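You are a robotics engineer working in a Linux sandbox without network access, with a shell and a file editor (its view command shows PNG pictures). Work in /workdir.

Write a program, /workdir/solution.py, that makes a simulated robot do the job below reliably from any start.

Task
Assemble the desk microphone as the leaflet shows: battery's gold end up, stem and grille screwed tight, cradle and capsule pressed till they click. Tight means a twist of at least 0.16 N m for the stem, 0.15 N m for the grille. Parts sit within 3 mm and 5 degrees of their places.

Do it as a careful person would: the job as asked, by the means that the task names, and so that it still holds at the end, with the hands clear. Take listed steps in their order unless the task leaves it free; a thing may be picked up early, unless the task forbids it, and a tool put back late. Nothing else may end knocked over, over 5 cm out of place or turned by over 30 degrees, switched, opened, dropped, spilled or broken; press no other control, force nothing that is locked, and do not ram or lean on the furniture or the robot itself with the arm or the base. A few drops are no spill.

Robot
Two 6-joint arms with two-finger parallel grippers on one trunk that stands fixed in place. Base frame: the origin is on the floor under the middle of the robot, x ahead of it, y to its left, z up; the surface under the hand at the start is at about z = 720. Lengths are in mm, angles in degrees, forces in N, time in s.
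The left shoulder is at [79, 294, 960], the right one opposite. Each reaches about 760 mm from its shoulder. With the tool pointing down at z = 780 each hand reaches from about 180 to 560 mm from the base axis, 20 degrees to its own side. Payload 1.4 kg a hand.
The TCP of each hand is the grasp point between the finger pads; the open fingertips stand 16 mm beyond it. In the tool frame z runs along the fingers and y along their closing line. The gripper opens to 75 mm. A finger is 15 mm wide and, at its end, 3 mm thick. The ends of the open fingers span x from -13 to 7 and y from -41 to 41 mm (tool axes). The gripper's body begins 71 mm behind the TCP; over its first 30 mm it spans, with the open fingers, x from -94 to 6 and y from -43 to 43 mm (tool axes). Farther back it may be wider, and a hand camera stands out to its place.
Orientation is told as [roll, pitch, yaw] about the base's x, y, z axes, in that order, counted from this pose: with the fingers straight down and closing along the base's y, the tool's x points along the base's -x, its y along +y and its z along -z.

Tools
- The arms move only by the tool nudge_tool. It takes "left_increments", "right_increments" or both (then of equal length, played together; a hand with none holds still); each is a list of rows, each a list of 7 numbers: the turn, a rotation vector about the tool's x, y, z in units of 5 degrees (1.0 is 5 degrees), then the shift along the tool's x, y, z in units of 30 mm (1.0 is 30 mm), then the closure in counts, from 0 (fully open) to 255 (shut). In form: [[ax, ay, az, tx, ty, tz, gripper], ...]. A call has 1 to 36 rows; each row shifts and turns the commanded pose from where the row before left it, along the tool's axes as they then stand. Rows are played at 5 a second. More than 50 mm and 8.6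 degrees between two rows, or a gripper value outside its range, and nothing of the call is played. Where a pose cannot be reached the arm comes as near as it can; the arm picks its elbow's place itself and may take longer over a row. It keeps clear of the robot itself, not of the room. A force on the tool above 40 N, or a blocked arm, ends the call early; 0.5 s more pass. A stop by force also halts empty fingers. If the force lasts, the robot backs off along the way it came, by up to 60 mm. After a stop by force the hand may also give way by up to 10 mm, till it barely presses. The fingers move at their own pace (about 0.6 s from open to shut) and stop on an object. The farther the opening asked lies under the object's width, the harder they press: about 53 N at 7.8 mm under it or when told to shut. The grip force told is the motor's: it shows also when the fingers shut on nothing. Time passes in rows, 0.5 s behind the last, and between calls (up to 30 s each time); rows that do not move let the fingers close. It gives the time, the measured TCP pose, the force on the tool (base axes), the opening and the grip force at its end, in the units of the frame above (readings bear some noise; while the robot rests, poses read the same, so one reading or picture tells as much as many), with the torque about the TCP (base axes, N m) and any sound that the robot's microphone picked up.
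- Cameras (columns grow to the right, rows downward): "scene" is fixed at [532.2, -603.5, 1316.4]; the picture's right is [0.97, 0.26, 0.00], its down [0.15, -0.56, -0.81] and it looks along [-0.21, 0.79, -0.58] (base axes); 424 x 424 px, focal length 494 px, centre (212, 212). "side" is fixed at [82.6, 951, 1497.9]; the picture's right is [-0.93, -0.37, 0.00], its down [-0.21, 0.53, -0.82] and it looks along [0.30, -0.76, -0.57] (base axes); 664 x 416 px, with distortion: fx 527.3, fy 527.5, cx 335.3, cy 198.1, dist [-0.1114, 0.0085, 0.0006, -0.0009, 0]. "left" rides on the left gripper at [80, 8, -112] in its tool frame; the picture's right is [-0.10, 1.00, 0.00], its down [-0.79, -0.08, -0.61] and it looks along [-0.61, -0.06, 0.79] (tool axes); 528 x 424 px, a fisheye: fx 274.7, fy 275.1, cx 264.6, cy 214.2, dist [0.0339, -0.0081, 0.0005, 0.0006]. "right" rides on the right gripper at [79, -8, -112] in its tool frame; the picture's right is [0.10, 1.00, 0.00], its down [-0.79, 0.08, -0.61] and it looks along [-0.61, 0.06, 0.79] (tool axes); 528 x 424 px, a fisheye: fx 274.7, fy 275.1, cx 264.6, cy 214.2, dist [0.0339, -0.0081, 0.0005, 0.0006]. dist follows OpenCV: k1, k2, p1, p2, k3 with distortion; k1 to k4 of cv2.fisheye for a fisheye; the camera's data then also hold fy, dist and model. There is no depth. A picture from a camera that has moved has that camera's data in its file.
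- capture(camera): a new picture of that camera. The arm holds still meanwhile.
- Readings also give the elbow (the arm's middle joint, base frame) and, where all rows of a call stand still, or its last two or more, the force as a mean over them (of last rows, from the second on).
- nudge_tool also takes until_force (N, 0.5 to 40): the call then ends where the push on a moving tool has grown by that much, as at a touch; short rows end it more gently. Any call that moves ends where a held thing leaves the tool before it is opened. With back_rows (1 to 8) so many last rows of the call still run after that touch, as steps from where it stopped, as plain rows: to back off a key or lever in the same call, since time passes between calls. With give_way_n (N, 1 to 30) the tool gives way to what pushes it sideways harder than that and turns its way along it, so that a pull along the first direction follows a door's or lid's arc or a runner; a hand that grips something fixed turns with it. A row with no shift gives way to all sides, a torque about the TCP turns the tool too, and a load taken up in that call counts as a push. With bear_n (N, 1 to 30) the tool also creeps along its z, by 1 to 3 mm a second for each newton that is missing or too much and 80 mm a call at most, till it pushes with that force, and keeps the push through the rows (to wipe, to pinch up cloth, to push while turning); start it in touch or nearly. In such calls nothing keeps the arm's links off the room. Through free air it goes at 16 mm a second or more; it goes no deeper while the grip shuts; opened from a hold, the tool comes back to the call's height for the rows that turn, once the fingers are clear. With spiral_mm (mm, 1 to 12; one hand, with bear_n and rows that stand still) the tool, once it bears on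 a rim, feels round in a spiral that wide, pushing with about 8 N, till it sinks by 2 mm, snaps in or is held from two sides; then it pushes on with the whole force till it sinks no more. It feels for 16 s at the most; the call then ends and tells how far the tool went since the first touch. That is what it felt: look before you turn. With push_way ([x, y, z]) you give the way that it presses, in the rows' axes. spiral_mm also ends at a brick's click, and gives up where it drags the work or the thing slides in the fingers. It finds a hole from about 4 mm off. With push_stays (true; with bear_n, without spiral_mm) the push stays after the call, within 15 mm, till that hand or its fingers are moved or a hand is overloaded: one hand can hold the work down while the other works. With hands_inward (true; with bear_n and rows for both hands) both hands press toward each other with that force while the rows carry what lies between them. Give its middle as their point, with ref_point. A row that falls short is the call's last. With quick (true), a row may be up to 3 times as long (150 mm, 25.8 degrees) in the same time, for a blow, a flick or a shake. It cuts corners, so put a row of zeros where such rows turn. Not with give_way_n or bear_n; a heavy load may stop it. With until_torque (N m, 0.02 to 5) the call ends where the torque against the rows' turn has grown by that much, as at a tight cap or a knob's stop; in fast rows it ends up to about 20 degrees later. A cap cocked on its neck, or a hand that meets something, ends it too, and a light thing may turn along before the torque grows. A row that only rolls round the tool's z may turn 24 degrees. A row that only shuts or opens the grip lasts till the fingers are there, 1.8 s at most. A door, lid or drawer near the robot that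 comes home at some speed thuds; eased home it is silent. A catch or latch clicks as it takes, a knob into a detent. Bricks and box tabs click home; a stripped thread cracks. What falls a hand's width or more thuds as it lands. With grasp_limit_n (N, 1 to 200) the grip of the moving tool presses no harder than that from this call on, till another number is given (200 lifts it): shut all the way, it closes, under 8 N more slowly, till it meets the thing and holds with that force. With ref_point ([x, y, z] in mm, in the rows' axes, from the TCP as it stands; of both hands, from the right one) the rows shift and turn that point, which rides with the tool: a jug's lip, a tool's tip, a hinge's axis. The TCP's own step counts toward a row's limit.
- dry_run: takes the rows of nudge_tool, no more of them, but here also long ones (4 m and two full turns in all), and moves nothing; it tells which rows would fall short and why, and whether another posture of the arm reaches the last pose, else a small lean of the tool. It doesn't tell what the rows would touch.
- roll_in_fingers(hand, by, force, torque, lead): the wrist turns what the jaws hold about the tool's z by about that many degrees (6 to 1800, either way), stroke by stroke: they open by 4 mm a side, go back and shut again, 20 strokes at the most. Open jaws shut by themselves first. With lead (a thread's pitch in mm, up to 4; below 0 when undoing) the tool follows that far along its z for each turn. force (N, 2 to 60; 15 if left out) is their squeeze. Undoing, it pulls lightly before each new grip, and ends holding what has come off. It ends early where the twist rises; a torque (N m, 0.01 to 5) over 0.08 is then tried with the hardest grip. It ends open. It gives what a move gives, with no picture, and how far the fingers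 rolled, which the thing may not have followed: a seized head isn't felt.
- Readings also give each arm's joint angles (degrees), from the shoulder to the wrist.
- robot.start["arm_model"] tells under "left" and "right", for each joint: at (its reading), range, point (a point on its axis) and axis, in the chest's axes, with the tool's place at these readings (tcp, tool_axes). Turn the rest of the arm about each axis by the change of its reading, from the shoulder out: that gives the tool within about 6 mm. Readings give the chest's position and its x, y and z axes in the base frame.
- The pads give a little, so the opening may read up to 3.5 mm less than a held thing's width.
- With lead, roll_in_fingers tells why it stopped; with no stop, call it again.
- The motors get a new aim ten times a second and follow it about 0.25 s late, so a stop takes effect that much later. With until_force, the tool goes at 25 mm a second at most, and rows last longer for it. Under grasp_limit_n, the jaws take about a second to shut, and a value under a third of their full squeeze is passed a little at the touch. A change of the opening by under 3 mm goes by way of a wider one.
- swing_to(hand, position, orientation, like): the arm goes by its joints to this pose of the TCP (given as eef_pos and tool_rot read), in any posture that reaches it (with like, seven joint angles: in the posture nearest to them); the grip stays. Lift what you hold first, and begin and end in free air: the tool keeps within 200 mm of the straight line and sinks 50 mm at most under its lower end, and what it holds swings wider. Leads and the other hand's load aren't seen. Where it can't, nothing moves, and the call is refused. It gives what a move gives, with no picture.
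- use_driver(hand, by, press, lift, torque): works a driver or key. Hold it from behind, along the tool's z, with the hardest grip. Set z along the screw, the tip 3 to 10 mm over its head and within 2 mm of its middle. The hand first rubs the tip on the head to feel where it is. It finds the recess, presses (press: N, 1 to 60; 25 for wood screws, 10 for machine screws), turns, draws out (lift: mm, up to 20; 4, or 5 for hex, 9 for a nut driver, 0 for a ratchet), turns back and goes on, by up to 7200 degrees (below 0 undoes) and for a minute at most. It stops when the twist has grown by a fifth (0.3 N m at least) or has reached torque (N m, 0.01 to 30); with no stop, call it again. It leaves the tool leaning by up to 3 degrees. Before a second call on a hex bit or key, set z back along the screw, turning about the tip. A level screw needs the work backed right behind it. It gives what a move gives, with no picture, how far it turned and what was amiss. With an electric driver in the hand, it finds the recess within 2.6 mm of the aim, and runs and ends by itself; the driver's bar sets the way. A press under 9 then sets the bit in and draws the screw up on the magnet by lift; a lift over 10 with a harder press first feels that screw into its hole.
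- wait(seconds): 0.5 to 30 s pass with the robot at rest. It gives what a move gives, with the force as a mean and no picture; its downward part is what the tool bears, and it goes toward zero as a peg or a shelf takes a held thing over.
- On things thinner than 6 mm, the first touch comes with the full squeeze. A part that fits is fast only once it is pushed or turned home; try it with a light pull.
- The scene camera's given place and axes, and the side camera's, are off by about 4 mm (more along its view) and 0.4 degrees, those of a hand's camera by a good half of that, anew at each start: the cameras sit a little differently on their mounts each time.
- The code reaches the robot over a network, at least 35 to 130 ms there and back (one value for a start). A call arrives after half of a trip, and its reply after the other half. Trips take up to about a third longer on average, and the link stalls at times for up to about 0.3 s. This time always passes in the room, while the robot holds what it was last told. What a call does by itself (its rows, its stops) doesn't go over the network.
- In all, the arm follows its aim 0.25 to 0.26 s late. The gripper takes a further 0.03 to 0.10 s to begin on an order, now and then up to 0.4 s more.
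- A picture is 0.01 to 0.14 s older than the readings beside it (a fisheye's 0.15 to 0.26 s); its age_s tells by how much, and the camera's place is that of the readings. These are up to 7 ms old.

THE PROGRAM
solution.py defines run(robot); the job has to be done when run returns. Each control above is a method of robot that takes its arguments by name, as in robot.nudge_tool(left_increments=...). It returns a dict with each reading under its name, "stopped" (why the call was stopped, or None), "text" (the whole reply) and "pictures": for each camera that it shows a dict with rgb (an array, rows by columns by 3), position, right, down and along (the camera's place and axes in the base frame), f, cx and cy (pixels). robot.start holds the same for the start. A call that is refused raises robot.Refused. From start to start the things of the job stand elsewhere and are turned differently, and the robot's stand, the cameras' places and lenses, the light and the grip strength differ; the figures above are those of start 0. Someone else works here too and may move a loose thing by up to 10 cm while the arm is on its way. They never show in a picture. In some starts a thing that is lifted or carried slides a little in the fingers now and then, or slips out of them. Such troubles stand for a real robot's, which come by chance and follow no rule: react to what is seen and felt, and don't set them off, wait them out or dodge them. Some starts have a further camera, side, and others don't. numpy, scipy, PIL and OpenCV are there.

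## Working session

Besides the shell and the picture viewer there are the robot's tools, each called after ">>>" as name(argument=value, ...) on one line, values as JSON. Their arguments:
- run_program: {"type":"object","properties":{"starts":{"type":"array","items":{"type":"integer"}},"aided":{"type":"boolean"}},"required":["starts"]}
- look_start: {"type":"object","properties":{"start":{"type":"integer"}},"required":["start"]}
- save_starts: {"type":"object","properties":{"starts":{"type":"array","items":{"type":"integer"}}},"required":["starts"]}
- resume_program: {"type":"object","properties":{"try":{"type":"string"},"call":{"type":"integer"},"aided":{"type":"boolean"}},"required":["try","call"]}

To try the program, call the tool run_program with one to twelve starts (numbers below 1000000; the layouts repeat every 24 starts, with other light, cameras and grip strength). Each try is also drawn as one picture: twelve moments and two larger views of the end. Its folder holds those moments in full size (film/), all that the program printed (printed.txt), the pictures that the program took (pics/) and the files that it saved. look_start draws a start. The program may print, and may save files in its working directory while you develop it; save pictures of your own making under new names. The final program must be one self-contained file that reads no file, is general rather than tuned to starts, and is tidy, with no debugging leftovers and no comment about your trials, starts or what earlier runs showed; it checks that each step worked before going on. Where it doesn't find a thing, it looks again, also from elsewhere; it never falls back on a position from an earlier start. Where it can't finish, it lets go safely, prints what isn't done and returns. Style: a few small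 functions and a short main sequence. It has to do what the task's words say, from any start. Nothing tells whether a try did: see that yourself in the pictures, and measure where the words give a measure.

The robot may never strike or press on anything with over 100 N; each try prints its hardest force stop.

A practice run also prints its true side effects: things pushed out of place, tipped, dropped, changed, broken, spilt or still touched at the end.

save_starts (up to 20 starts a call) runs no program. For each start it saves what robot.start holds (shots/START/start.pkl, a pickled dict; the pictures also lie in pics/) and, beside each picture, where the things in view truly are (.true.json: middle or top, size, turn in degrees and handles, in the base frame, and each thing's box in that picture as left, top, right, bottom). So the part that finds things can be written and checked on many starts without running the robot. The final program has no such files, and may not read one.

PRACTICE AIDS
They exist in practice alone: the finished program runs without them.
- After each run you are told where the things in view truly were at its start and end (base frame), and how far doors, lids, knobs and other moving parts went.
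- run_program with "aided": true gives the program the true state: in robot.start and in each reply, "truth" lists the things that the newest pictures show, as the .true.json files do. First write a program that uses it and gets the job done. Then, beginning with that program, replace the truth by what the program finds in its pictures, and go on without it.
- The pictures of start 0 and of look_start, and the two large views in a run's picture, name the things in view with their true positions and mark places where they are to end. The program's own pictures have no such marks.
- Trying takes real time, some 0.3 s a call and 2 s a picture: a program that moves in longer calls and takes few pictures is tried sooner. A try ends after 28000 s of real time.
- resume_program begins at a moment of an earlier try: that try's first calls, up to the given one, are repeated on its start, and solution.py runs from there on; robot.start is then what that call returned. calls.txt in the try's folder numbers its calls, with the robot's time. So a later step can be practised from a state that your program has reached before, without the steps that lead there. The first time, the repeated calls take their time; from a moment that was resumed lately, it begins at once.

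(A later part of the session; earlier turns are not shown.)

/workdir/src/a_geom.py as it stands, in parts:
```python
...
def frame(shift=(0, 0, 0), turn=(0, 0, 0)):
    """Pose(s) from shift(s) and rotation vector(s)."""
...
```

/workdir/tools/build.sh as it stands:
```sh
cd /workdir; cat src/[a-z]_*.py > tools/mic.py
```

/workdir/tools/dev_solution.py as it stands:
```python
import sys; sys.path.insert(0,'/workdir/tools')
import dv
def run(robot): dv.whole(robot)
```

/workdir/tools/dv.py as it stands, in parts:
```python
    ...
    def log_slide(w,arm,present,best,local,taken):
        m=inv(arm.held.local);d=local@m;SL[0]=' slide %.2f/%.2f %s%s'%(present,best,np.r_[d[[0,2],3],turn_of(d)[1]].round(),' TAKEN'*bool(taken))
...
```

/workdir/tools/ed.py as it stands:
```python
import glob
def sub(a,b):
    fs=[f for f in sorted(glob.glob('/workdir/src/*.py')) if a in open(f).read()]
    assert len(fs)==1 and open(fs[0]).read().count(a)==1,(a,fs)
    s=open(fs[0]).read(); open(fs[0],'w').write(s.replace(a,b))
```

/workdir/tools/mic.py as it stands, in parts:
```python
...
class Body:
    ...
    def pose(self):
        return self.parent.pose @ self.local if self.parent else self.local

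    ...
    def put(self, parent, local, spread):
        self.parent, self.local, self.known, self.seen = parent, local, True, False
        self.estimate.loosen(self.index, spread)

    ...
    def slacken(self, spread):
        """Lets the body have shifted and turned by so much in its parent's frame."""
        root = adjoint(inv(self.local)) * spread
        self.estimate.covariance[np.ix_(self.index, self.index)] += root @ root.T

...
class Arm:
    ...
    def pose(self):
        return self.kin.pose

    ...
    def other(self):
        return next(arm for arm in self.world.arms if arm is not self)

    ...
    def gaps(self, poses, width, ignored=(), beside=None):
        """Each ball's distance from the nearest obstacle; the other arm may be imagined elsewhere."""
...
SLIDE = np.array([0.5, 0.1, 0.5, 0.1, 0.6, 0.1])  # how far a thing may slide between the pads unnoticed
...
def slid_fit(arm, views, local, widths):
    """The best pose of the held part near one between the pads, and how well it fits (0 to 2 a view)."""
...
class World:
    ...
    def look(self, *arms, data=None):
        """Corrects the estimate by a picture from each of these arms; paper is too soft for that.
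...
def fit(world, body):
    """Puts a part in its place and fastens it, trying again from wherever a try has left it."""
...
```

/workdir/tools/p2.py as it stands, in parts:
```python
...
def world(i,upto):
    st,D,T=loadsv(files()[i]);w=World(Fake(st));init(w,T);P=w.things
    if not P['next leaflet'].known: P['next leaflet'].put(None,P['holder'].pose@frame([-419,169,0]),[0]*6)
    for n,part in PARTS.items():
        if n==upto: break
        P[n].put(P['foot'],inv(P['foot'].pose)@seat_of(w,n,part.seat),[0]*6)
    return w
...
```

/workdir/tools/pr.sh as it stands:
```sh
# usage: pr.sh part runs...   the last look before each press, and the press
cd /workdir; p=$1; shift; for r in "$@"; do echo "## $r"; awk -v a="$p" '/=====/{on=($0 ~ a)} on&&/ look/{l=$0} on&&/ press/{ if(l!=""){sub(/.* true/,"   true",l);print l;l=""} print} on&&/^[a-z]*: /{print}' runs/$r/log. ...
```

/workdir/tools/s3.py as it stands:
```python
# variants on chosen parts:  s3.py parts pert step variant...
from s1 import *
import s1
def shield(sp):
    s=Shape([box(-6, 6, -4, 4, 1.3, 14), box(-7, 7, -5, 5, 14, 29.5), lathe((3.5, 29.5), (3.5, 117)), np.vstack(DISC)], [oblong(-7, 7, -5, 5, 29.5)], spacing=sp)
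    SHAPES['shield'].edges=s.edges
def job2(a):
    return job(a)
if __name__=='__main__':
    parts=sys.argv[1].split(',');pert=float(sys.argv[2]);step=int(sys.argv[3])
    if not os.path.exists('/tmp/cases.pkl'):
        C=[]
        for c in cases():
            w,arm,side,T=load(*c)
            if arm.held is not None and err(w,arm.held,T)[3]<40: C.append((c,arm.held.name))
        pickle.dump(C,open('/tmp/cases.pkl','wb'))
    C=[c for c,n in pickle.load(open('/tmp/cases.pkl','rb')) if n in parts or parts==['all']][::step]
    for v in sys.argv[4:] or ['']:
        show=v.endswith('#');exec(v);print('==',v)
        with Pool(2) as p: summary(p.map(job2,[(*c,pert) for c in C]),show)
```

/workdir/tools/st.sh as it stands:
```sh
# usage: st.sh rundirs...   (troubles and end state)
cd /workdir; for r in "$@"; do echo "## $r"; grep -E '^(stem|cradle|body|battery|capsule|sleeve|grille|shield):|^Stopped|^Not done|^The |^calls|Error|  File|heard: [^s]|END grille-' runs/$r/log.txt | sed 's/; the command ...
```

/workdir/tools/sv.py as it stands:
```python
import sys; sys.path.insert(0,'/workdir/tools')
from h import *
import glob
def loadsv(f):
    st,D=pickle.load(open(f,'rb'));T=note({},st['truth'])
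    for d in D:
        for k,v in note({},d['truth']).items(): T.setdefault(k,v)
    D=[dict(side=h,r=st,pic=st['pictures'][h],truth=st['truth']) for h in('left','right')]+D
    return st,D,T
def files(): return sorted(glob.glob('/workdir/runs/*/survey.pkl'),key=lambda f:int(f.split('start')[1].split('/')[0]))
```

```bash
cd /workdir; cat > tools/v1.py <<'EOF'
from h import *
def mk(margin=.1,slack=1,near=.7,keep=True):
    def follow_slide(arm, views):
        body, down = arm.held, -arm.pose[2, :3] * (1, 0, 1)
        present, here = slid_fit(arm, views, body.local, [near])
        slides = [frame(depth * down, turn * Y) for depth in (0, 10, 20) for turn in (-15, 0, 15)]
        best, local = max((slid_fit(arm, views, slide @ body.local, (3.5, 1)) for slide in slides), key=lambda fit: fit[0])
        taken = best > present + (0.3 if len(views) == 1 else margin)
        arm.world.log_slide(arm, present, best, local, taken)
        if taken or len(views)>1 and keep:
            body.put(arm.kin, local if taken else here, np.full(6, 0.3))
        body.slacken(SLIDE * (slack if len(views)>1 else 1+taken))
    mic.follow_slide=follow_slide
EOF
sed -i 's/^import s1/import s1\nfrom v1 import */' tools/s3.py; time tools/py tools/s3.py cradle,body,shield 0 2 "" "mk(.1,1,1.2)#" "mk(.1,.3,1.2)#"
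```

```text
== 
cradle   n 22 lat med 0.62 p90 1.84 max 3.8 >2:2 | z mean -0.0 sd 0.54 max 1.6 | tilt med 0.7 max 4.8 >2.5:4 | taken 5  q 0.43
body     n 41 lat med 0.64 p90 1.24 max 1.5 >2:0 | z mean -0.1 sd 0.47 max 1.3 | tilt med 0.6 max 2.2 >2.5:0 | taken 4  q 0.57
shield   n 35 lat med 1.12 p90 2.48 max 6.6 >2:5 | z mean -0.3 sd 0.93 max 2.8 | tilt med 0.7 max 5.9 >2.5:4 | taken 4  q 0.46
time 1.39
== mk(.1,1,1.2)#
cradle   n 22 lat med 0.61 p90 1.17 max 4.9 >2:1 | z mean -0.2 sd 0.83 max 3.4 | tilt med 0.6 max 4.3 >2.5:1 | taken 4  q 0.44
body     n 41 lat med 0.69 p90 1.15 max 1.6 >2:0 | z mean -0.0 sd 0.45 max 1.5 | tilt med 0.5 max 2.4 >2.5:0 | taken 4  q 0.60
shield   n 35 lat med 0.96 p90 1.91 max 2.9 >2:3 | z mean -0.2 sd 0.82 max 2.0 | tilt med 0.6 max 4.7 >2.5:1 | taken 3  q 0.48
time 1.57
   66 117 shield [0.3 2.9 0. ] tilt 0/5 1.03/1.07 False q-1.00
   70 133 shield [-0.6  2.4  1. ] tilt 1/0 2.16/2.18 False q0.42
   85 36 cradle [-0.7  0.9 -0.1] tilt 1/5 1.70/1.97 True q0.38
   85 39 cradle [-2.7  4.1 -3.5] tilt 4/5 1.94/2.05 True q0.72
== mk(.1,.3,1.2)#
cradle   n 22 lat med 0.59 p90 1.39 max 5.2 >2:1 | z mean -0.2 sd 0.90 max 3.4 | tilt med 0.7 max 3.5 >2.5:3 | taken 5  q 0.48
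body     n 41 lat med 0.66 p90 1.39 max 1.6 >2:0 | z mean -0.0 sd 0.48 max 1.6 | tilt med 0.5 max 1.4 >2.5:0 | taken 2  q 0.60
shield   n 35 lat med 1.01 p90 2.22 max 7.9 >2:4 | z mean -0.2 sd 1.06 max 3.5 | tilt med 0.6 max 3.9 >2.5:1 | taken 4  q 0.50
time 1.54
   66 102 shield [ 0.6  7.9 -3.6] tilt 9/7 1.52/1.75 True q0.69
   66 117 shield [ 0.4  4.5 -1.6] tilt 1/5 1.91/1.97 False q0.29
   66 131 shield [-0.   3.3  2.9] tilt 2/0 1.98/2.02 False q0.54
   70 133 shield [-0.7  2.3  0.8] tilt 1/0 2.16/2.18 False q0.43
   85 30 cradle [-1.6  0.6  1.1] tilt 2/5 1.80/1.85 False q0.44
   85 34 cradle [-0.6 -0.2 -1.1] tilt 2/5 1.93/1.98 False q0.50
   85 36 cradle [-0.6 -0.1 -0.8] tilt 2/5 1.73/1.94 True q0.49
   85 39 cradle [-3.1  4.3 -3.6] tilt 3/5 1.88/2.06 True q0.71
real	3m50.327s
user	7m1.718s
sys	0m13.128s
```

```bash
cd /workdir; cat > /tmp/e3.py <<'EOF'
import sys; sys.path.insert(0,'/workdir/tools')
from ed import sub
sub('''    present = slid_fit(arm, views, body.local, [0.7])[0]
''','''    present, here = slid_fit(arm, views, body.local, [1.2])
''')
sub('''    if taken:
        body.put(arm.kin, local, np.full(6, 0.3))
        body.slacken(2 * SLIDE)
    body.slacken(SLIDE * len(views))
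''','''    if taken or len(views) > 1:
        body.put(arm.kin, local if taken else here, np.full(6, 0.3))
    body.slacken(SLIDE * (1 + (taken and len(views) == 1)))
''')
sub('''    body.slacken(2 * SLIDE)
    arm.world.look(arm, watcher)''','''    arm.world.look(arm, watcher)''')
sub('''    body.slacken(2 * body.tries * SLIDE)
''','')
EOF
python3 /tmp/e3.py; sh tools/build.sh; cp tools/dev_solution.py solution.py; cat tools/p1.py; time tools/py tools/p1.py 2>&1 | tail -30
```

```text
import sys; sys.path.insert(0,'/workdir/tools')
from sv import *
from multiprocessing import Pool
C=pickle.load(open('view/c7.pkl','rb'))
def desc(w,b,arm,grip):
    if arm is None: return 'NONE'
    p=b.pose@grip.local; z=p[:3,2]; return '%s%.0f'%(arm.side[0].upper(),np.degrees(np.arccos(-z[2].clip(-1,1)))*np.sign(-p[2,0]))+("w" if grip.width==60 else "")+"M"*int(grip.cost>=MAKESHIFT)
def job(i):
    st,D,T=loadsv(files()[i]);w=World(Fake(st));init(w,T);P=w.things
    if not P['next leaflet'].known: P['next leaflet'].put(None,P['holder'].pose@frame([-419,169,0]),[0]*6)
    w.bare=C[i][1].copy();w.bare[w.clearance(CELLS+25*Z)<14]=0;w.from_clutter=CELL*distance_transform_edt(cv2.blur(w.bare,(2,2))>-.5)
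    s='%2d'%i;t0=time.time()
    for n,part in PARTS.items():
        b=P[n];room,arm,grip=plan_grip(w,b,seat_of(w,n,part.rest),part.entry-part.rest+LIFT)
        s+='|%s %.2f %s'%(n[:3],room,desc(w,b,arm,grip))
        b.put(P[part.mate],inv(P[part.mate].pose)@seat_of(w,n,part.seat),[0]*6)
        if n in('stem','grille'):
            r=plan_strokes(b,w.arms,part.grip+2,170);s+=' S[%s%d %d %.1f]'%(r[1].side[0] if r[1] else '-',r[2],r[3]-r[4],r[0])
        if n=='grille':
            h=plan_steadying(w,P['body'],b)
            if h[0]: r=h[3];z=(P['body'].pose@h[2].local)[:3,2];s+=' H[%s h%d %.1f; p%d %d..%d]'%(h[1].side[0],np.degrees(np.arctan2(z[1],z[0])).round(),h[0],r[2],r[3],r[4])
            else: s+=' H[NONE]'
    return s+' %.0fs'%(time.time()-t0)
if __name__=='__main__':
    for r in Pool(2).imap(job,list(map(int,sys.argv[1:])) or range(24)): print(r,flush=True)
 0|ste 0.89 R22 S[l0 170 3.6]|cra 0.97 L0|bod 0.83 L22|bat 0.61 R54|cap 0.90 R12|sle 0.89 R22|gri 0.88 R22 S[l0 170 3.6] H[r h-10 0.3; p0 -5..-15]|shi 0.84 L22 10s
 1|ste 0.86 L22 S[l30 65 1.4]|cra 0.83 L22|bod 0.82 L32|bat 0.82 L32|cap 0.75 L32|sle 0.03 R58M|gri 0.65 R51 S[l30 90 1.6] H[r h90 0.2; p50 -80..-90]|shi 0.82 L32 6s
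 2|ste 0.28 L46 S[r30 120 1.9]|cra 0.82 L32|bod 0.82 R32|bat 0.69 L51|cap 0.79 R32|sle 0.78 R32|gri 0.77 R40 S[l30 80 1.5] H[r h100 0.2; p50 -70..-85]|shi 0.72 L26w 10s
 3|ste 0.82 L32 S[l0 170 3.6]|cra 0.97 L0|bod 0.92 L0|bat 0.88 R22|cap 0.86 R22|sle 0.67 L-12|gri 0.96 L0 S[l0 170 3.6] H[l h-70 0.3; p50 120..100]|shi 0.97 L0 7s
 4|ste 0.93 R0 S[l0 170 3.6]|cra 0.97 L0|bod 0.97 R0|bat 0.89 R12|cap 0.95 R0|sle 0.94 R12|gri 0.95 R12 S[r0 170 3.6] H[l h10 0.3; p0 20..0]|shi 0.90 L12 8s
 5|ste 0.97 L0 S[r10 170 3.2]|cra 0.78 L-25|bod 0.97 R0|bat 0.97 R0|cap 0.66 L-25|sle 0.95 R12|gri 0.73 R-35 S[r0 170 3.6] H[l h-60 0.3; p50 130..110]|shi 0.97 L0 8s
 6|ste 0.91 L0 S[l10 145 2.9]|cra 0.89 L0|bod 0.78 R32|bat 0.80 L32|cap 0.85 L22|sle 0.34 L-35|gri 0.82 L32 S[l20 100 2.1] H[r h100 0.2; p40 -75..-85]|shi 0.66 L35w 8s
 7|ste 0.97 L0 S[r0 170 3.5]|cra 0.97 L0|bod 0.97 R0|bat 0.89 R0|cap 0.83 R-12|sle 0.94 R0|gri 0.95 R12 S[r0 170 3.6] H[l h10 0.3; p0 15..5]|shi 0.73 R46 8s
 8|ste 0.91 L0 S[l10 115 2.6]|cra 0.92 L0|bod 0.82 L32|bat 0.87 L22|cap 0.24 L54|sle 0.60 R46|gri 0.72 R46 S[l20 115 2.2] H[r h90 0.3; p50 -80..-100]|shi 0.89 L22 7s
 9|ste 0.82 L32 S[r0 105 2.8]|cra 0.91 R12|bod 0.97 R0|bat 0.42 L-42|cap 0.93 R12|sle 0.92 R12|gri 0.89 R12 S[r10 170 3.1] H[r h100 0.2; p40 -75..-85]|shi 0.77 L40 6s
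10|ste 0.85 L22 S[l30 110 1.8]|cra 0.82 L32|bod 0.77 L40|bat 0.80 L32|cap 0.78 L32|sle 0.75 L40|gri 0.72 R46 S[l30 80 1.5] H[r h100 0.2; p40 -75..-85]|shi 0.66 L32w 9s
11|ste 0.92 L0 S[r10 170 3.1]|cra 0.64 R46|bod 0.89 R22|bat 0.85 L22|cap 0.79 R32|sle 0.82 R32|gri 0.82 R32 S[l20 100 2.1] H[l h-90 0.3; p50 100..80]|shi 0.72 L26w 7s
12|ste 0.95 L12 S[l10 85 2.2]|cra 0.83 L22|bod 0.81 L32|bat 0.89 L22|cap 0.86 L22|sle 0.89 L22|gri 0.82 L32 S[l20 160 2.6] H[r h90 0.3; p50 -80..-100]|shi 0.82 L22 5s
13|ste 0.91 R0 S[r0 170 3.6]|cra 0.49 L51|bod 0.97 R0|bat 0.74 L40|cap 0.96 R0|sle 0.75 R-12|gri 0.86 R0 S[r0 170 3.6] H[l h10 0.3; p0 15..5]|shi 0.77 L40 12s
14|ste 0.71 R-25 S[l0 50 1.9]|cra 0.97 L0|bod 0.84 R-12|bat 0.97 R0|cap 0.87 R12|sle 0.89 R0|gri 0.89 L-12 S[l0 170 3.6] H[r h90 0.3; p50 -80..-100]|shi 0.96 L0 7s
15|ste 0.76 L40 S[l20 115 2.2]|cra 0.88 L22|bod 0.77 R40|bat 0.82 L32|cap 0.79 L32|sle 0.82 L32|gri 0.82 L32 S[l30 110 1.8] H[r h100 0.2; p40 -75..-85]|shi 0.74 L22w 7s
16|ste 0.97 R0 S[r0 170 3.6]|cra 0.84 R22|bod 0.85 R22|bat 0.72 L46|cap 0.74 R40|sle 0.97 R0|gri 0.89 R0 S[r0 170 3.6] H[l h0 0.3; p0 10..-10]|shi 0.64 R57 9s
17|ste 0.69 L40 S[l20 65 1.7]|cra 0.81 L32|bod 0.82 L32|bat 0.80 L32|cap 0.68 L46|sle 0.78 L32|gri 0.75 L40 S[l30 80 1.5] H[r h90 0.2; p50 -75..-90]|shi 0.61 L35w 7s
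18|ste 0.33 R54 S[r10 170 3.1]|cra 0.89 L0|bod 0.97 R0|bat 0.89 R-12|cap 0.93 R12|sle 0.89 R22|gri 0.89 R22 S[r10 170 3.1] H[r h100 0.2; p40 -75..-85]|shi 0.90 L12 10s
19|ste 0.95 R12 S[r10 170 3.1]|cra 0.96 R0|bod 0.93 R0|bat 0.76 L40|cap 0.86 R22|sle 0.89 R22|gri 0.89 R22 S[r20 165 2.6] H[r h90 0.1; p40 -80..-90]|shi 0.77 L40 7s
20|ste 0.80 L22 S[l0 145 3.3]|cra 0.97 L0|bod 0.82 L32|bat 0.94 L0|cap 0.74 R40|sle 0.87 L22|gri 0.73 L46 S[l0 170 3.6] H[r h-10 0.4; p0 -5..-15]|shi 0.74 L22w 9s
21|ste 0.97 R0 S[r0 170 3.6]|cra 0.87 L22|bod 0.84 R22|bat 0.89 R22|cap 0.89 R0|sle 0.92 R0|gri 0.95 R12 S[r0 170 3.6] H[l h20 0.3; p0 30..10]|shi 0.85 L22 9s
22|ste 0.97 R0 S[r10 170 3.1]|cra 0.97 R0|bod 0.97 R0|bat 0.16 R46|cap 0.91 R0|sle 0.92 R12|gri 0.90 R12 S[r10 170 3.1] H[r h90 0.1; p50 -75..-85]|shi 0.72 R26w 8s
23|ste 0.97 R0 S[r10 170 3.2]|cra 0.97 L0|bod 0.95 L12|bat 0.95 R12|cap 0.76 R32|sle 0.95 L12|gri 0.95 R12 S[l0 170 3.6] H[r h-20 0.3; p0 -10..-30]|shi 0.88 L22 11s
real	1m41.975s
user	3m15.153s
sys	0m1.104s
```

```bash
cd /workdir; cat > /tmp/e3.py <<'EOF'
import sys; sys.path.insert(0,'/workdir/tools')
from ed import sub
sub('''        gaps[near] = np.minimum(gaps[near], (cdist(centres[near], theirs) - sizes).min(1) - 10)
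''','''        berth = 12 if self.other.held else 0
        gaps[near] = np.minimum(gaps[near], (cdist(centres[near], theirs) - sizes).min(1) - berth)
''')
EOF
python3 /tmp/e3.py; sh tools/build.sh; rm -rf src_old9; cp -r src src_old9
```

```text
(no output)
```

>>> run_program(starts=[78,80,62,65,66,85], aided=true)

```text
start 78: the program ran to its end; ended at 1290 s after 895 calls; force stops 0; side effects: none; picture: runs/053_start78/film.png
truly, at the start (base frame, mm): cast foot middle [504.0, 59.0, 735.0], turned 91.0 degrees; microphone body middle [534.0, -93.0, 755.0], turned 0.0 degrees; battery middle [566.0, 268.0, 745.0], turned -93.0 degrees; foam sleeve middle [556.0, 192.0, 736.0], turned 73.0 degrees; pop shield middle [500.0, 191.0, 812.0], turned -90.0 degrees; stem middle [414.0, 314.0, 744.0], turned -88.0 degrees; shock cradle middle [386.0, 157.0, 740.0], turned 156.0 degrees; capsule middle [444.0, -50.0, 736.0], turned 177.0 degrees; grille middle [424.0, -132.0, 743.0], turned 59.0 degrees; camera bracket middle [400.0, 427.0, 725.0], turned -94.0 degrees; link plug middle [510.0, 365.0, 740.0], turned -90.0 degrees; lock pin middle [514.0, 430.0, 727.0], turned -90.0 degrees; thumb nut middle [361.0, 560.0, 733.0], turned -90.0 degrees; lock pin middle [514.0, 485.0, 727.0], turned -90.0 degrees; leaflet middle [668.0, 57.0, 867.0], turned -88.0 degrees
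truly, at the end (base frame, mm): cast foot middle [505.0, 58.0, 735.0], turned 91.0 degrees; microphone body middle [494.0, 58.0, 827.0], turned -61.0 degrees; battery middle [494.0, 59.0, 850.0], turned -137.0 degrees; foam sleeve middle [494.0, 58.0, 878.0], turned 63.0 degrees; pop shield middle [552.0, 59.0, 812.0], turned -89.0 degrees; stem middle [494.0, 58.0, 762.0], turned -117.0 degrees; shock cradle middle [494.0, 58.0, 795.0], turned 152.0 degrees; capsule middle [494.0, 58.0, 872.0], turned 154.0 degrees; grille middle [494.0, 58.0, 877.0], turned 26.0 degrees; camera bracket middle [400.0, 427.0, 725.0], turned -94.0 degrees; thumb nut middle [361.0, 560.0, 733.0], turned -90.0 degrees; link plug middle [510.0, 365.0, 740.0], turned -90.0 degrees; lock pin middle [514.0, 430.0, 727.0], turned -90.0 degrees; lock pin middle [514.0, 485.0, 727.0], turned -90.0 degrees

start 80: the program ran to its end; ended at 1258 s after 942 calls; force stops 0; side effects: none; picture: runs/053_start80/film.png
truly, at the start (base frame, mm): cast foot middle [494.0, 84.0, 735.0], turned -45.0 degrees; microphone body middle [474.0, -62.0, 755.0], turned 80.0 degrees; battery middle [346.0, 68.0, 745.0], turned -74.0 degrees; foam sleeve middle [674.0, -70.0, 736.0], turned 160.0 degrees; pop shield middle [431.0, 206.0, 812.0], turned -45.0 degrees; stem middle [511.0, 216.0, 744.0], turned 114.0 degrees; shock cradle middle [362.0, 185.0, 740.0], turned 27.0 degrees; capsule middle [680.0, 28.0, 736.0], turned 91.0 degrees; grille middle [618.0, -18.0, 743.0], turned -74.0 degrees; link plug middle [315.0, 336.0, 740.0], turned -45.0 degrees; camera bracket middle [193.0, 302.0, 725.0], turned -49.0 degrees; lock pin middle [271.0, 385.0, 727.0], turned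 -45.0 degrees; lock pin middle [233.0, 424.0, 727.0], turned -45.0 degrees; leaflet middle [642.0, 232.0, 867.0], turned -45.0 degrees; leaflet middle [253.0, 621.0, 867.0], turned -45.0 degrees
truly, at the end (base frame, mm): cast foot middle [494.0, 84.0, 735.0], turned -45.0 degrees; microphone body middle [503.0, 92.0, 827.0], turned -13.0 degrees; battery middle [503.0, 92.0, 850.0], turned -179.0 degrees; foam sleeve middle [503.0, 92.0, 878.0], turned 54.0 degrees; pop shield middle [461.0, 51.0, 812.0], turned -46.0 degrees; stem middle [502.0, 92.0, 762.0], turned 43.0 degrees; shock cradle middle [502.0, 92.0, 795.0], turned -8.0 degrees; capsule middle [503.0, 92.0, 872.0], turned 44.0 degrees; grille middle [503.0, 92.0, 877.0], turned -177.0 degrees; lock pin middle [233.0, 424.0, 727.0], turned -45.0 degrees; lock pin middle [271.0, 385.0, 727.0], turned -45.0 degrees; leaflet middle [253.0, 621.0, 867.0], turned -45.0 degrees; link plug middle [315.0, 336.0, 740.0], turned -45.0 degrees; camera bracket middle [193.0, 302.0, 725.0], turned -49.0 degrees; gripper body middle [-33.0, 603.0, 753.0], turned -47.0 degrees; padded finger middle [2.0, 681.0, 758.0], turned -45.0 degrees

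start 62: the program ran to its end; ended at 1234 s after 845 calls; force stops 0; side effects: none; picture: runs/053_start62/film.png
truly, at the start (base frame, mm): cast foot middle [264.0, 19.0, 735.0], turned 93.0 degrees; microphone body middle [218.0, -212.0, 755.0], turned 150.0 degrees; battery middle [332.0, -161.0, 745.0], turned -168.0 degrees; foam sleeve middle [413.0, -223.0, 736.0], turned -168.0 degrees; pop shield middle [350.0, 141.0, 812.0], turned -90.0 degrees; stem middle [205.0, -101.0, 744.0], turned -130.0 degrees; shock cradle middle [275.0, 234.0, 740.0], turned 69.0 degrees; capsule middle [268.0, 113.0, 736.0], turned -67.0 degrees; grille middle [400.0, 87.0, 743.0], turned 19.0 degrees; leaflet middle [519.0, 10.0, 867.0], turned -90.0 degrees; link plug middle [360.0, 315.0, 740.0], turned -90.0 degrees; camera bracket middle [250.0, 377.0, 725.0], turned -94.0 degrees; lock pin middle [364.0, 380.0, 727.0], turned -90.0 degrees; lock pin middle [364.0, 435.0, 727.0], turned -90.0 degrees; thumb nut middle [211.0, 510.0, 733.0], turned -90.0 degrees
truly, at the end (base frame, mm): cast foot middle [264.0, 19.0, 735.0], turned 94.0 degrees; microphone body middle [252.0, 19.0, 827.0], turned -87.0 degrees; battery middle [252.0, 19.0, 850.0], turned -47.0 degrees; foam sleeve middle [251.0, 19.0, 878.0], turned 31.0 degrees; pop shield middle [310.0, 23.0, 812.0], turned -86.0 degrees; stem middle [252.0, 19.0, 762.0], turned -171.0 degrees; shock cradle middle [252.0, 19.0, 795.0], turned -76.0 degrees; capsule middle [252.0, 19.0, 872.0], turned -64.0 degrees; grille middle [252.0, 19.0, 877.0], turned 77.0 degrees; camera bracket middle [250.0, 377.0, 725.0], turned -94.0 degrees; lock pin middle [364.0, 380.0, 727.0], turned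 -90.0 degrees; lock pin middle [364.0, 435.0, 727.0], turned -90.0 degrees; link plug middle [360.0, 315.0, 740.0], turned -90.0 degrees; leaflet middle [519.0, 560.0, 867.0], turned -90.0 degrees

start 65: the program ran to its end; ended at 1494 s after 1062 calls; force stops 0; side effects: none; picture: runs/053_start65/film.png
truly, at the start (base frame, mm): cast foot middle [558.0, 76.0, 735.0], turned 10.0 degrees; microphone body middle [467.0, -76.0, 755.0], turned 159.0 degrees; battery middle [470.0, 70.0, 745.0], turned -4.0 degrees; foam sleeve middle [418.0, 17.0, 736.0], turned 68.0 degrees; pop shield middle [550.0, 191.0, 812.0], turned -90.0 degrees; stem middle [499.0, 183.0, 744.0], turned 56.0 degrees; shock cradle middle [430.0, 209.0, 740.0], turned -155.0 degrees; capsule middle [553.0, -98.0, 736.0], turned -91.0 degrees; grille middle [464.0, -160.0, 743.0], turned 85.0 degrees; link plug middle [560.0, 365.0, 740.0], turned -90.0 degrees; camera bracket middle [450.0, 427.0, 725.0], turned -94.0 degrees; leaflet middle [711.0, 48.0, 867.0], turned -90.0 degrees; lock pin middle [564.0, 430.0, 727.0], turned -90.0 degrees; lock pin middle [564.0, 485.0, 727.0], turned -90.0 degrees; thumb nut middle [411.0, 560.0, 733.0], turned -90.0 degrees
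truly, at the end (base frame, mm): cast foot middle [559.0, 75.0, 735.0], turned 9.0 degrees; microphone body middle [557.0, 86.0, 827.0], turned 73.0 degrees; battery middle [557.0, 86.0, 850.0], turned -150.0 degrees; foam sleeve middle [557.0, 86.0, 878.0], turned -34.0 degrees; pop shield middle [566.0, 29.0, 812.0], turned -171.0 degrees; stem middle [557.0, 86.0, 762.0], turned 55.0 degrees; shock cradle middle [557.0, 86.0, 795.0], turned -137.0 degrees; grille middle [557.0, 86.0, 877.0], turned -29.0 degrees; thumb nut middle [411.0, 560.0, 733.0], turned -90.0 degrees; camera bracket middle [450.0, 427.0, 725.0], turned -94.0 degrees; link plug middle [560.0, 365.0, 740.0], turned -90.0 degrees; lock pin middle [564.0, 430.0, 727.0], turned -90.0 degrees; lock pin middle [564.0, 485.0, 727.0], turned -90.0 degrees

start 66: the program ran to its end; ended at 1265 s after 873 calls; force stops 0; side effects: none; picture: runs/053_start66/film.png
truly, at the start (base frame, mm): cast foot middle [408.0, -40.0, 735.0], turned -90.0 degrees; microphone body middle [405.0, -207.0, 755.0], turned -33.0 degrees; battery middle [373.0, 48.0, 745.0], turned 100.0 degrees; foam sleeve middle [500.0, -261.0, 736.0], turned -59.0 degrees; pop shield middle [450.0, 91.0, 812.0], turned -90.0 degrees; stem middle [413.0, 81.0, 744.0], turned 20.0 degrees; shock cradle middle [369.0, 153.0, 740.0], turned 139.0 degrees; capsule middle [417.0, -271.0, 736.0], turned 157.0 degrees; grille middle [296.0, -241.0, 743.0], turned -27.0 degrees; link plug middle [460.0, 265.0, 740.0], turned -90.0 degrees; camera bracket middle [350.0, 327.0, 725.0], turned -94.0 degrees; lock pin middle [464.0, 330.0, 727.0], turned -90.0 degrees; leaflet middle [619.0, -40.0, 867.0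], turned -90.0 degrees; lock pin middle [464.0, 385.0, 727.0], turned -90.0 degrees; thumb nut middle [311.0, 460.0, 733.0], turned -90.0 degrees
truly, at the end (base frame, mm): cast foot middle [409.0, -38.0, 735.0], turned -91.0 degrees; microphone body middle [421.0, -38.0, 827.0], turned 139.0 degrees; foam sleeve middle [421.0, -38.0, 878.0], turned 19.0 degrees; pop shield middle [363.0, -38.0, 812.0], turned -91.0 degrees; stem middle [421.0, -39.0, 762.0], turned -43.0 degrees; shock cradle middle [421.0, -39.0, 795.0], turned 121.0 degrees; capsule middle [421.0, -38.0, 872.0], turned 164.0 degrees; grille middle [421.0, -38.0, 877.0], turned -150.0 degrees; thumb nut middle [311.0, 460.0, 733.0], turned -90.0 degrees; camera bracket middle [350.0, 327.0, 725.0], turned -94.0 degrees; lock pin middle [464.0, 385.0, 727.0], turned -90.0 degrees; lock pin middle [464.0, 330.0, 727.0], turned -90.0 degrees; link plug middle [460.0, 265.0, 740.0], turned -90.0 degrees; spacer plate middle [321.0, 700.0, 726.0], turned -87.0 degrees; gripper body middle [403.0, 700.0, 753.0], turned -92.0 degrees; leaflet middle [619.0, 510.0, 867.0], turned -90.0 degrees

start 85: the program ran to its end; ended at 1228 s after 803 calls; force stops 0; side effects: none; picture: runs/053_start85/film.png
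truly, at the start (base frame, mm): cast foot middle [379.0, -112.0, 735.0], turned 101.0 degrees; microphone body middle [439.0, -252.0, 755.0], turned 84.0 degrees; battery middle [403.0, 133.0, 745.0], turned 83.0 degrees; foam sleeve middle [262.0, -66.0, 736.0], turned 140.0 degrees; pop shield middle [450.0, 91.0, 812.0], turned -90.0 degrees; stem middle [316.0, 133.0, 744.0], turned 98.0 degrees; shock cradle middle [571.0, 216.0, 740.0], turned -179.0 degrees; capsule middle [364.0, -16.0, 736.0], turned -90.0 degrees; grille middle [491.0, -162.0, 743.0], turned 169.0 degrees; thumb nut middle [311.0, 460.0, 733.0], turned -90.0 degrees; camera bracket middle [350.0, 327.0, 725.0], turned -94.0 degrees; lock pin middle [464.0, 385.0, 727.0], turned -90.0 degrees; leaflet middle [597.0, -56.0, 867.0], turned -90.0 degrees; lock pin middle [464.0, 330.0, 727.0], turned -90.0 degrees; spacer plate middle [321.0, 700.0, 726.0], turned -87.0 degrees; gripper body middle [403.0, 700.0, 753.0], turned -92.0 degrees
truly, at the end (base frame, mm): cast foot middle [379.0, -112.0, 735.0], turned 101.0 degrees; microphone body middle [369.0, -115.0, 827.0], turned 122.0 degrees; battery middle [368.0, -115.0, 850.0], turned 133.0 degrees; foam sleeve middle [369.0, -115.0, 878.0], turned 133.0 degrees; pop shield middle [425.0, -103.0, 812.0], turned -79.0 degrees; stem middle [368.0, -114.0, 762.0], turned 175.0 degrees; shock cradle middle [368.0, -114.0, 795.0], turned 122.0 degrees; capsule middle [369.0, -115.0, 872.0], turned -102.0 degrees; grille middle [369.0, -115.0, 877.0], turned 67.0 degrees; thumb nut middle [311.0, 460.0, 733.0], turned -90.0 degrees; camera bracket middle [350.0, 327.0, 725.0], turned -94.0 degrees; lock pin middle [464.0, 385.0, 727.0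], turned -90.0 degrees; lock pin middle [464.0, 330.0, 727.0], turned -90.0 degrees; link plug middle [460.0, 265.0, 740.0], turned -90.0 degrees; spacer plate middle [321.0, 700.0, 726.0], turned -87.0 degrees; gripper body middle [403.0, 700.0, 753.0], turned -92.0 degrees
```

```bash
cd /workdir; sh tools/st.sh $(cd runs; ls -d 053_*); for p in stem cradle body capsule sleeve grille shield; do echo "#### $p"; sh tools/pr.sh $p $(cd runs; ls -d 053_*) | grep -v '^##' | grep -v 'press p[-0-9]* h[-0-9]* off' | sed 's/yaw[-0-9]*//' | cut -c1-170; done
```

```text
## 053_start62
stem: the left arm is kept from going there
sleeve: the sleeve isn't where it was
The microphone is assembled.
END grille-body 164 stem-foot 95
calls 845 looks 109 real 1970 cpu 137
ste [-0.5 0.8] z18 t0;cra [-0.5 0.8] z54 t0;bod [-0.5 0.8] z71 t0;bat [-0.5 0.8] z105 t0;cap [-0.5 0.8] z136 t0;sle [-1.5 0.8] z142 t0;gri [-0.5 0.8] z133 t0;shi [-0.4 0.8] z4 t0;
## 053_start65
grille: the grille isn't where it was
The microphone is assembled.
END grille-body 258 stem-foot 46
calls 1062 looks 135 real 2360 cpu 147
ste [-0.2 -0.4] z18 t0;cra [-0.2 -0.4] z54 t0;bod [-0.2 -0.4] z71 t0;bat [-0.2 -0.4] z105 t0;cap [-0.2 -0.4] z136 t0;sle [-0.2 -0.4] z142 t0;gri [-0.2 -0.4] z133 t0;shi [-0.3 -0.1] z4 t0;
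## 053_start66
stem: the stem isn't where it was
stem: stopped in row 19 (right hand): the held thing left the tool
stem: stopped in row 18 (right hand): the held thing left the tool
body: stopped in row 10 (right hand): the held thing left the tool
The microphone is assembled.
END grille-body 71 stem-foot 48
calls 873 looks 111 real 1945 cpu 149
ste [0.5 -0.8] z18 t0;cra [0.5 -0.8] z54 t0;bod [0.5 0.2] z71 t0;bat [0.5 0.2] z105 t0;cap [0.5 0.2] z136 t0;sle [0.5 0.2] z142 t0;gri [0.5 0.2] z133 t0;shi [0.5 -0.8] z4 t0;
## 053_start78
sleeve: the sleeve isn't where it was
The microphone is assembled.
END grille-body 87 stem-foot 152
calls 895 looks 113 real 2013 cpu 131
ste [0.5 0.2] z18 t0;cra [0.5 0.2] z54 t0;bod [0.5 0.2] z71 t0;bat [0.5 1.2] z105 t0;cap [0.5 0.2] z136 t0;sle [0.5 0.2] z142 t0;gri [0.5 0.2] z133 t0;shi [0.5 0.2] z4 t0;
## 053_start80
cradle: the left arm is kept from going there
The microphone is assembled.
END grille-body 196 stem-foot 88
calls 942 looks 119 real 2133 cpu 146
ste [-0.1 -0.1] z18 t0;cra [-0.1 -0.1] z54 t0;bod [0.9 -0.1] z71 t0;bat [0.9 -0.1] z105 t0;cap [0.9 -0.1] z136 t0;sle [0.9 -0.1] z142 t0;gri [0.9 -0.1] z133 t0;shi [-0.1 -0.1] z4 t0;
## 053_start85
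The microphone is assembled.
END grille-body 305 stem-foot 74
calls 803 looks 102 real 1874 cpu 133
ste [0.3 0.2] z18 t0;cra [0.3 0.2] z54 t0;bod [1.3 -0.8] z71 t0;bat [0.3 -0.8] z105 t0;cap [1.3 -0.8] z136 t0;sle [1.3 -0.8] z142 t0;gri [1.3 -0.8] z133 t0;shi [0.4 0.1] z4 t0;
#### stem
 true [0.5 0.6] z36 tilt0  | est [-0.2 0.4] z35.6 tilt1
 68 press p-34 h-38 31.5/1 28.4/3 28.0/3 24.0/1 23.3/4 23.1/2 22.7/4 22.5/6 off [0.7 0.4] lag [-0.8 -6 -15.6]
stem: the left arm is kept from going there
 true [-1 -0.3] z34 tilt1  | est [-0.3 -0.7] z33.9 tilt1
 78 press p41 h0 29.9/0 28.1/2 23.6/1 23.5/4 23.9/-2 24.1/4 23.8/1 23.1/7 off [-0.5 -1.9] lag [-6.9 2.6 -15.7]
stem: the stem isn't where it was
 true [2.5 0] z35 tilt1  | est [1.5 -0] z35.3 tilt3
 69 press p60 h-31 32.6/1 29.5/1 29.0/2 27.1/-5 23.4/4 23.9/-6 23.3/7 off [-1.6 -0.5] lag [-2.1 0.8 -10.8]
stem: stopped in row 19 (right hand): the held thing left the tool; the commanded pose is now the measured one
stem: stopped in row 18 (right hand): the held thing left the tool; the commanded pose is now the measured one
 true [0.5 -0.8] z36 tilt1  | est [0.5 -0.7] z36.2 tilt0
 55 press p22 h-29 30.0/2 27.2/-0 24.1/1 24.0/-1 24.2/2 23.7/4 24.1/4 23.9/5 off [0.6 -1.2] lag [-7.6 3.1 -17.5]
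 true [-0.1 0.9] z33 tilt0  | est [-0.1 0.7] z33.5 tilt0
 87 press p-1 h-125 32.9/-0 29.9/0 23.8/-0 24.2/1 23.7/0 23.9/2 23.2/2 22.9/4 22.7/4 off [0.5 0.6] lag [-3.9 0.8 -16.3]
 true [0.3 -0.8] z34 tilt0  | est [-0.3 -0.6] z33.3 tilt1
 67 press p0 h32 31.3/1 27.6/0 23.9/-1 23.2/3 23.0/4 off [-0.4 -0] lag [-1 -0.6 -6.6]
#### cradle
 true [-0.5 -0.2] z71 tilt2  | est [-0.3 0.2] z72.6 tilt0
262 press p-0 h-56 67.9/0 64.3/2 59.6/0 56.7/1 55.9/2 54.5/3 54.2/4 54.0/8 off [-0.3 1.6] lag [-3.7 8 -10.4]
 true [-0.2 -0.4] z70 tilt1  | est [0.5 0.8] z69.7 tilt0
367 press p32 h4 69.3/1 64.7/-0 60.4/0 57.7/-0 54.9/2 54.6/0 53.2/3 53.6/1 53.0/7 off [-0.3 0.5] lag [-4.2 1.8 -11.6]
 true [0.5 -0.8] z69 tilt3  | est [0.1 -0.8] z71.8 tilt1
267 press p23 h-41 70.4/-0 67.3/0 67.1/4 67.0/4 67.3/4 off [-0.3 0] lag [-9.9 5.6 -16.3]
279 press p24 h-41 66.9/-0 67.1/-0 65.0/2 60.2/1 56.3/1 55.9/2 55.4/1 56.0/4 55.4/4 55.1/5 off [-0.2 -0.6] lag [-8.2 5.2 -16.6]
 true [-0.5 -0.8] z70 tilt1  | est [-0.7 -1] z70.0 tilt0
257 press p21 h-29 67.7/0 65.3/1 61.8/0 57.8/1 55.0/1 54.7/2 53.4/2 53.7/3 53.4/5 off [-0.8 -0.1] lag [-6.8 3.9 -13.1]
cradle: the left arm is kept from going there
 true [1.9 -0.1] z70 tilt0  | est [1.2 0.3] z70.7 tilt0
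310 press p-1 h-130 66.8/-0 65.0/0 64.6/2 58.7/-0 54.6/0 54.1/4 54.0/2 53.9/4 53.2/4 52.9/6 off [0.7 0.5] lag [-3.8 -1.5 -15.3]
 true [0.3 0.2] z72 tilt1  | est [0.1 0] z71.9 tilt0
237 press p19 h-53 68.9/0 62.5/-0 59.3/-0 55.7/0 54.8/0 53.7/2 53.2/2 53.6/3 52.6/3 52.8/5 off [-0 -0.2] lag [-4.9 3.3 -17.8]
#### body
 true [-0.5 -0.2] z99 tilt1  | est [-0.7 0.1] z100.1 tilt0
328 press p-11 h9 96.5/-1 93.0/-1 88.2/-1 84.0/-0 80.9/-1 76.7/-2 73.2/-1 71.6/0 71.4/2 70.9/3 70.5/3 70.4/6 off [-0.4 -1.1] lag [-0.2 -4.5 -12]
 true [0.8 -0.4] z100 tilt0  | est [-0.2 0.6] z100.2 tilt0
441 press p32 h-16 95.0/-0 93.6/1 92.9/-0 92.6/2 81.5/-1 72.3/-1 71.9/-3 71.6/-1 71.3/-0 70.9/2 70.8/2 70.5/2 71.0/4 off [-0.4 -0.1] lag [5.1 -0.5 -5.4]
body: stopped in row 10 (right hand): the held thing left the tool; the commanded pose is now the measured one
 true [1.5 0.2] z100 tilt0  | est [0.5 0.7] z101.2 tilt0
370 press p0 h-61 100.0/-1 93.6/0 92.5/0 88.9/-0 82.8/-1 79.3/-1 75.2/-1 72.1/-1 71.5/1 71.3/1 71.2/4 70.7/2 71.1/4 off [-1 0.7] lag [0.3 0.4 -11.1]
 true [-0.5 0.2] z99 tilt0  | est [-1.3 0] z99.4 tilt0
325 press p37 h40 97.0/-1 93.1/0 87.4/-2 83.7/-2 81.2/-0 76.8/-0 73.0/-1 70.6/-0 70.5/1 70.3/2 70.6/2 70.7/2 70.4/4 off [0.7 -0.4] lag [4.5 -1.1 -9.1]
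 true [0.9 0.9] z101 tilt0  | est [0.2 0.6] z100.6 tilt0
377 press p22 h-20 96.7/-1 92.6/0 88.4/-1 83.9/-3 79.2/-2 76.2/-1 72.7/-1 71.5/1 70.8/1 70.7/2 70.5/2 70.0/5 off [-0.6 0.6] lag [0.8 -2 -6.5]
 true [0.3 0.2] z100 tilt1  | est [-0.5 1] z100.4 tilt0
302 press p0 h32 96.6/-2 92.9/-1 88.4/-1 85.0/-1 81.1/-2 76.9/-1 73.2/-1 71.2/-0 70.7/4 70.5/2 70.7/4 off [-0.8 0.5] lag [-1.9 -0.1 -6.3]
#### capsule
 true [0.5 -1.2] z160 tilt2  | est [0.1 -0.7] z161.2 tilt1
457 press p11 h34 156.9/1 154.2/0 151.1/1 146.0/0 143.4/0 139.5/1 137.6/2 137.0/2 136.6/5 off [-1.3 -1.7] lag [-1.8 -6 -10.9]
 true [-1.2 0.6] z161 tilt2  | est [-0.1 1.8] z161.1 tilt1
570 press p46 h19 157.5/1 153.7/0 152.4/0 148.0/0 143.2/2 141.2/2 139.1/1 137.1/3 137.1/0 136.3/4 136.3/1 135.7/5 off [-1.5 -0.9] lag [-4.2 1.4 -13.9]
 true [0.5 0.2] z162 tilt1  | est [0.5 0.2] z162.4 tilt2
497 press p2 h114 156.3/-3 153.4/0 150.1/-1 147.3/-1 141.5/-2 140.6/0 137.4/1 137.1/0 137.2/4 off [-0.3 1.3] lag [-0.5 1.8 -6.2]
 true [0.5 1.2] z160 tilt0  | est [0.8 0.9] z160.3 tilt0
460 press p32 h-9 158.6/0 154.2/-2 153.2/1 147.7/-1 143.5/0 138.7/0 137.8/3 137.5/-0 136.9/1 136.6/2 136.7/3 136.5/3 136.6/6 off [-0.6 -0.5] lag [-6.2 2 -19.5]
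 true [-0.1 -0.1] z160 tilt1  | est [0.1 -0.2] z160.6 tilt1
502 press p53 h16 155.4/-1 153.8/0 151.7/1 144.5/-1 141.9/1 141.4/1 141.2/3 140.9/2 140.9/6 off [-3 1.2] lag [-9.9 0.9 -16.3]
508 press p53 h15 140.7/2 139.8/6 139.5/5 139.1/6 138.3/7 138.1/8 off [-3.7 2.2] lag [-28.4 8.4 -43.3]
 true [-1.1 -0.1] z138 tilt0  | est [-0.2 -0.1] z137.7 tilt0
546 press p22 h-25 163.0/2 162.9/1 162.0/3 161.0/5 161.0/5 160.8/6 160.2/6 160.2/10 160.0/9 159.0/12 158.7/11 158.7/15 off [0.1 0.5] lag [-25.5 11.8 -48.2]
 true [0.3 0.2] z160 tilt2  | est [0.1 0.7] z160.8 tilt1
432 press p2 h47 157.0/1 152.2/0 149.5/1 145.1/1 141.8/1 138.3/-0 136.7/2 136.1/3 136.1/4 135.7/5 off [0.6 0.9] lag [-0.1 2.1 -10.3]
#### sleeve
sleeve: the sleeve isn't where it was
 true [1.5 -1.2] z178 tilt0  | est [0.8 -0.5] z178.9 tilt0
529 press p1 h54 175.1/2 170.4/1 168.3/1 164.7/1 160.0/-1 154.4/1 151.7/2 146.6/-1 143.9/2 142.4/2 142.1/2 141.9/5 off [-0.7 -0.3] lag [0.8 -2.8 -10.7]
 true [-0.2 0.6] z178 tilt0  | est [-0.6 1.4] z178.8 tilt0
637 press p34 h-26 176.8/-2 173.8/2 168.8/2 167.1/0 165.7/0 161.0/-0 155.2/2 150.7/-1 143.2/0 142.1/2 142.4/2 142.6/2 142.2/3 141.5/0 142.2/5 off [-0.7 -0.8] lag [-2.9 2.
 true [0.5 1.2] z177 tilt0  | est [0.2 1] z178.7 tilt0
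573 press p-1 h-70 173.8/0 172.0/0 168.2/1 166.7/2 162.6/0 152.3/-1 151.4/0 148.2/1 145.5/0 143.0/2 142.3/0 142.6/4 off [-0.3 -0.2] lag [-0.9 -1.8 -9.1]
sleeve: the sleeve isn't where it was
 true [0.5 -0.8] z178 tilt1  | est [0.5 -0.8] z178.3 tilt0
547 press p41 h-10 175.5/-0 173.3/2 168.6/-0 166.7/0 166.4/6 off [-1.1 1.9] lag [-1.6 2 -5.6]
564 press p40 h-10 183.5/2 176.9/-2 172.6/0 170.0/0 166.5/0 164.1/-0 158.4/1 154.9/0 151.0/1 145.9/0 143.5/1 143.0/0 143.8/4 142.4/3 143.2/5 off [0.4 1.2] lag [-9.4 6.3 -
 true [-0.1 0.9] z179 tilt2  | est [-0.2 0.9] z180.0 tilt1
620 press p50 h40 178.5/2 174.9/-1 165.7/-2 165.6/0 163.0/-0 160.6/0 156.8/0 152.2/0 148.6/2 144.1/0 142.5/1 142.5/1 142.8/3 141.9/-1 143.2/5 off [-0.9 -1.9] lag [-3.8 -5
 true [-0.7 0.2] z178 tilt1  | est [-1.4 0.6] z179.0 tilt1
500 press p-12 h-54 175.5/1 170.3/2 167.3/1 164.3/-1 161.8/0 156.5/1 152.3/1 148.5/1 144.2/-1 142.5/2 141.9/2 141.7/4 141.4/6 off [-0.4 0.1] lag [-2.8 -2.7 -9.8]
#### grille
 true [0.5 -0.2] z178 tilt1  | est [-0.2 0.3] z178.6 tilt0
597 press p-11 h-147 174.1/1 170.8/1 166.9/1 162.3/2 158.2/2 154.6/1 151.4/0 146.6/-0 142.3/2 139.7/-0 137.1/3 136.9/2 136.4/6 off [-0.4 0.2] lag [-2.7 0.5 -6.8]
grille: the grille isn't where it was
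 true [0.8 -0.4] z180 tilt1  | est [0.3 0.8] z180.6 tilt0
721 press p40 h-41 177.1/0 174.1/0 170.7/-3 167.3/0 163.8/1 158.8/-2 148.8/-2 149.7/-0 148.2/0 143.8/-0 142.2/2 140.3/1 136.6/2 136.5/2 136.5/3 136.3/2 135.7/8 off [1.2 0
 true [0.5 1.2] z180 tilt0  | est [0.6 0.7] z180.4 tilt0
647 press p12 h39 178.8/2 175.6/-3 172.8/0 167.3/0 164.1/1 160.4/0 155.9/2 152.0/-2 146.1/-2 145.5/-0 141.1/1 137.0/0 136.8/1 136.2/2 136.1/3 135.8/3 135.7/3 135.8/10 off
 true [1.5 1.2] z179 tilt0  | est [0.9 0.9] z179.7 tilt0
631 press p32 h-29 176.1/0 172.4/0 171.7/2 168.3/-1 162.1/0 161.8/1 154.2/-2 149.5/0 145.5/-0 144.2/-0 141.4/1 136.5/2 136.7/3 136.6/-0 136.8/6 off [0.6 -1.5] lag [1.1 0.
 true [0.9 -0.1] z178 tilt2  | est [0.6 0.2] z179.2 tilt0
693 press p48 h40 177.8/0 173.3/0 170.4/0 166.0/0 160.9/-2 158.6/1 153.3/-0 144.7/-1 143.7/0 142.6/1 142.5/1 142.0/1 142.4/3 142.2/2 142.9/3 141.6/3 off [-0.4 -0.6] lag [
698 press p51 h40 141.5/6 141.1/3 142.2/7 140.2/4 140.1/8 off [-2.6 -2.5] lag [-19 -17.7 -48.5]
 true [0.3 2.2] z176 tilt1  | est [-0.5 1.3] z176.6 tilt0
570 press p-12 h-68 173.3/-0 171.0/0 166.1/1 162.3/-2 159.9/1 154.3/-0 152.0/-0 147.3/0 143.4/-0 139.6/0 136.6/1 136.4/4 136.3/3 136.0/5 off [0.1 -0.3] lag [-0.8 -3.2 -9.
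#### shield
 true [-0.4 -0.2] z19 tilt1  | est [-0.3 -0.5] z20.0 tilt0
823 press p1 h-86 18.8/-0 18.3/4 18.0/4 off [-0.7 4.6] lag [-7.5 5.4 -7.8]
833 press p1 h-86 22.6/-2 19.6/1 16.0/1 12.4/0 6.3/0 5.3/2 5.0/0 5.1/5 off [-0.4 2] lag [-3 2.2 -7.4]
 true [0.7 -1.1] z21 tilt2  | est [0.2 -1.4] z22.4 tilt1
1050 press p30 h-81 18.4/-0 13.7/1 8.0/0 5.0/2 4.5/2 4.7/2 4.5/-0 4.7/3 4.1/2 4.6/4 3.6/1 4.2/6 off [0.1 0.9] lag [-6.9 6.2 -20.6]
 true [-0.5 -0.8] z23 tilt1  | est [-0.4 -1.1] z22.8 tilt1
861 press p23 h-92 20.0/-0 17.6/-0 13.3/2 8.7/0 5.5/1 2.9/-0 3.2/4 2.5/1 2.9/5 off [-0.4 -0.1] lag [-6.8 6 -10.8]
 true [0.5 -0.8] z25 tilt0  | est [0.4 -0.8] z24.7 tilt0
883 press p31 h1 20.6/-1 18.9/3 17.0/-1 5.1/-1 4.2/2 4.4/-0 4.3/2 4.4/3 4.4/3 4.2/4 4.1/4 4.4/4 off [0.7 -0.2] lag [-17.3 7.6 -21]
 true [0.9 -0.1] z22 tilt0  | est [1.1 0.1] z22.9 tilt0
930 press p12 h-46 16.5/-2 15.2/2 10.7/1 7.5/0 5.1/4 4.8/1 4.5/2 4.3/2 4.1/4 4.1/6 off [-0.3 -0.1] lag [-6.1 5.2 -14.6]
 true [0.4 -1.9] z23 tilt2  | est [-0.6 -1.6] z23.8 tilt1
791 press p41 h-79 20.5/0 19.0/-0 15.1/-0 11.7/0 9.1/1 4.2/-1 4.2/2 3.7/0 3.9/3 3.4/0 4.2/5 off [-1 2.8] lag [-4.5 5.4 -19.5]
```

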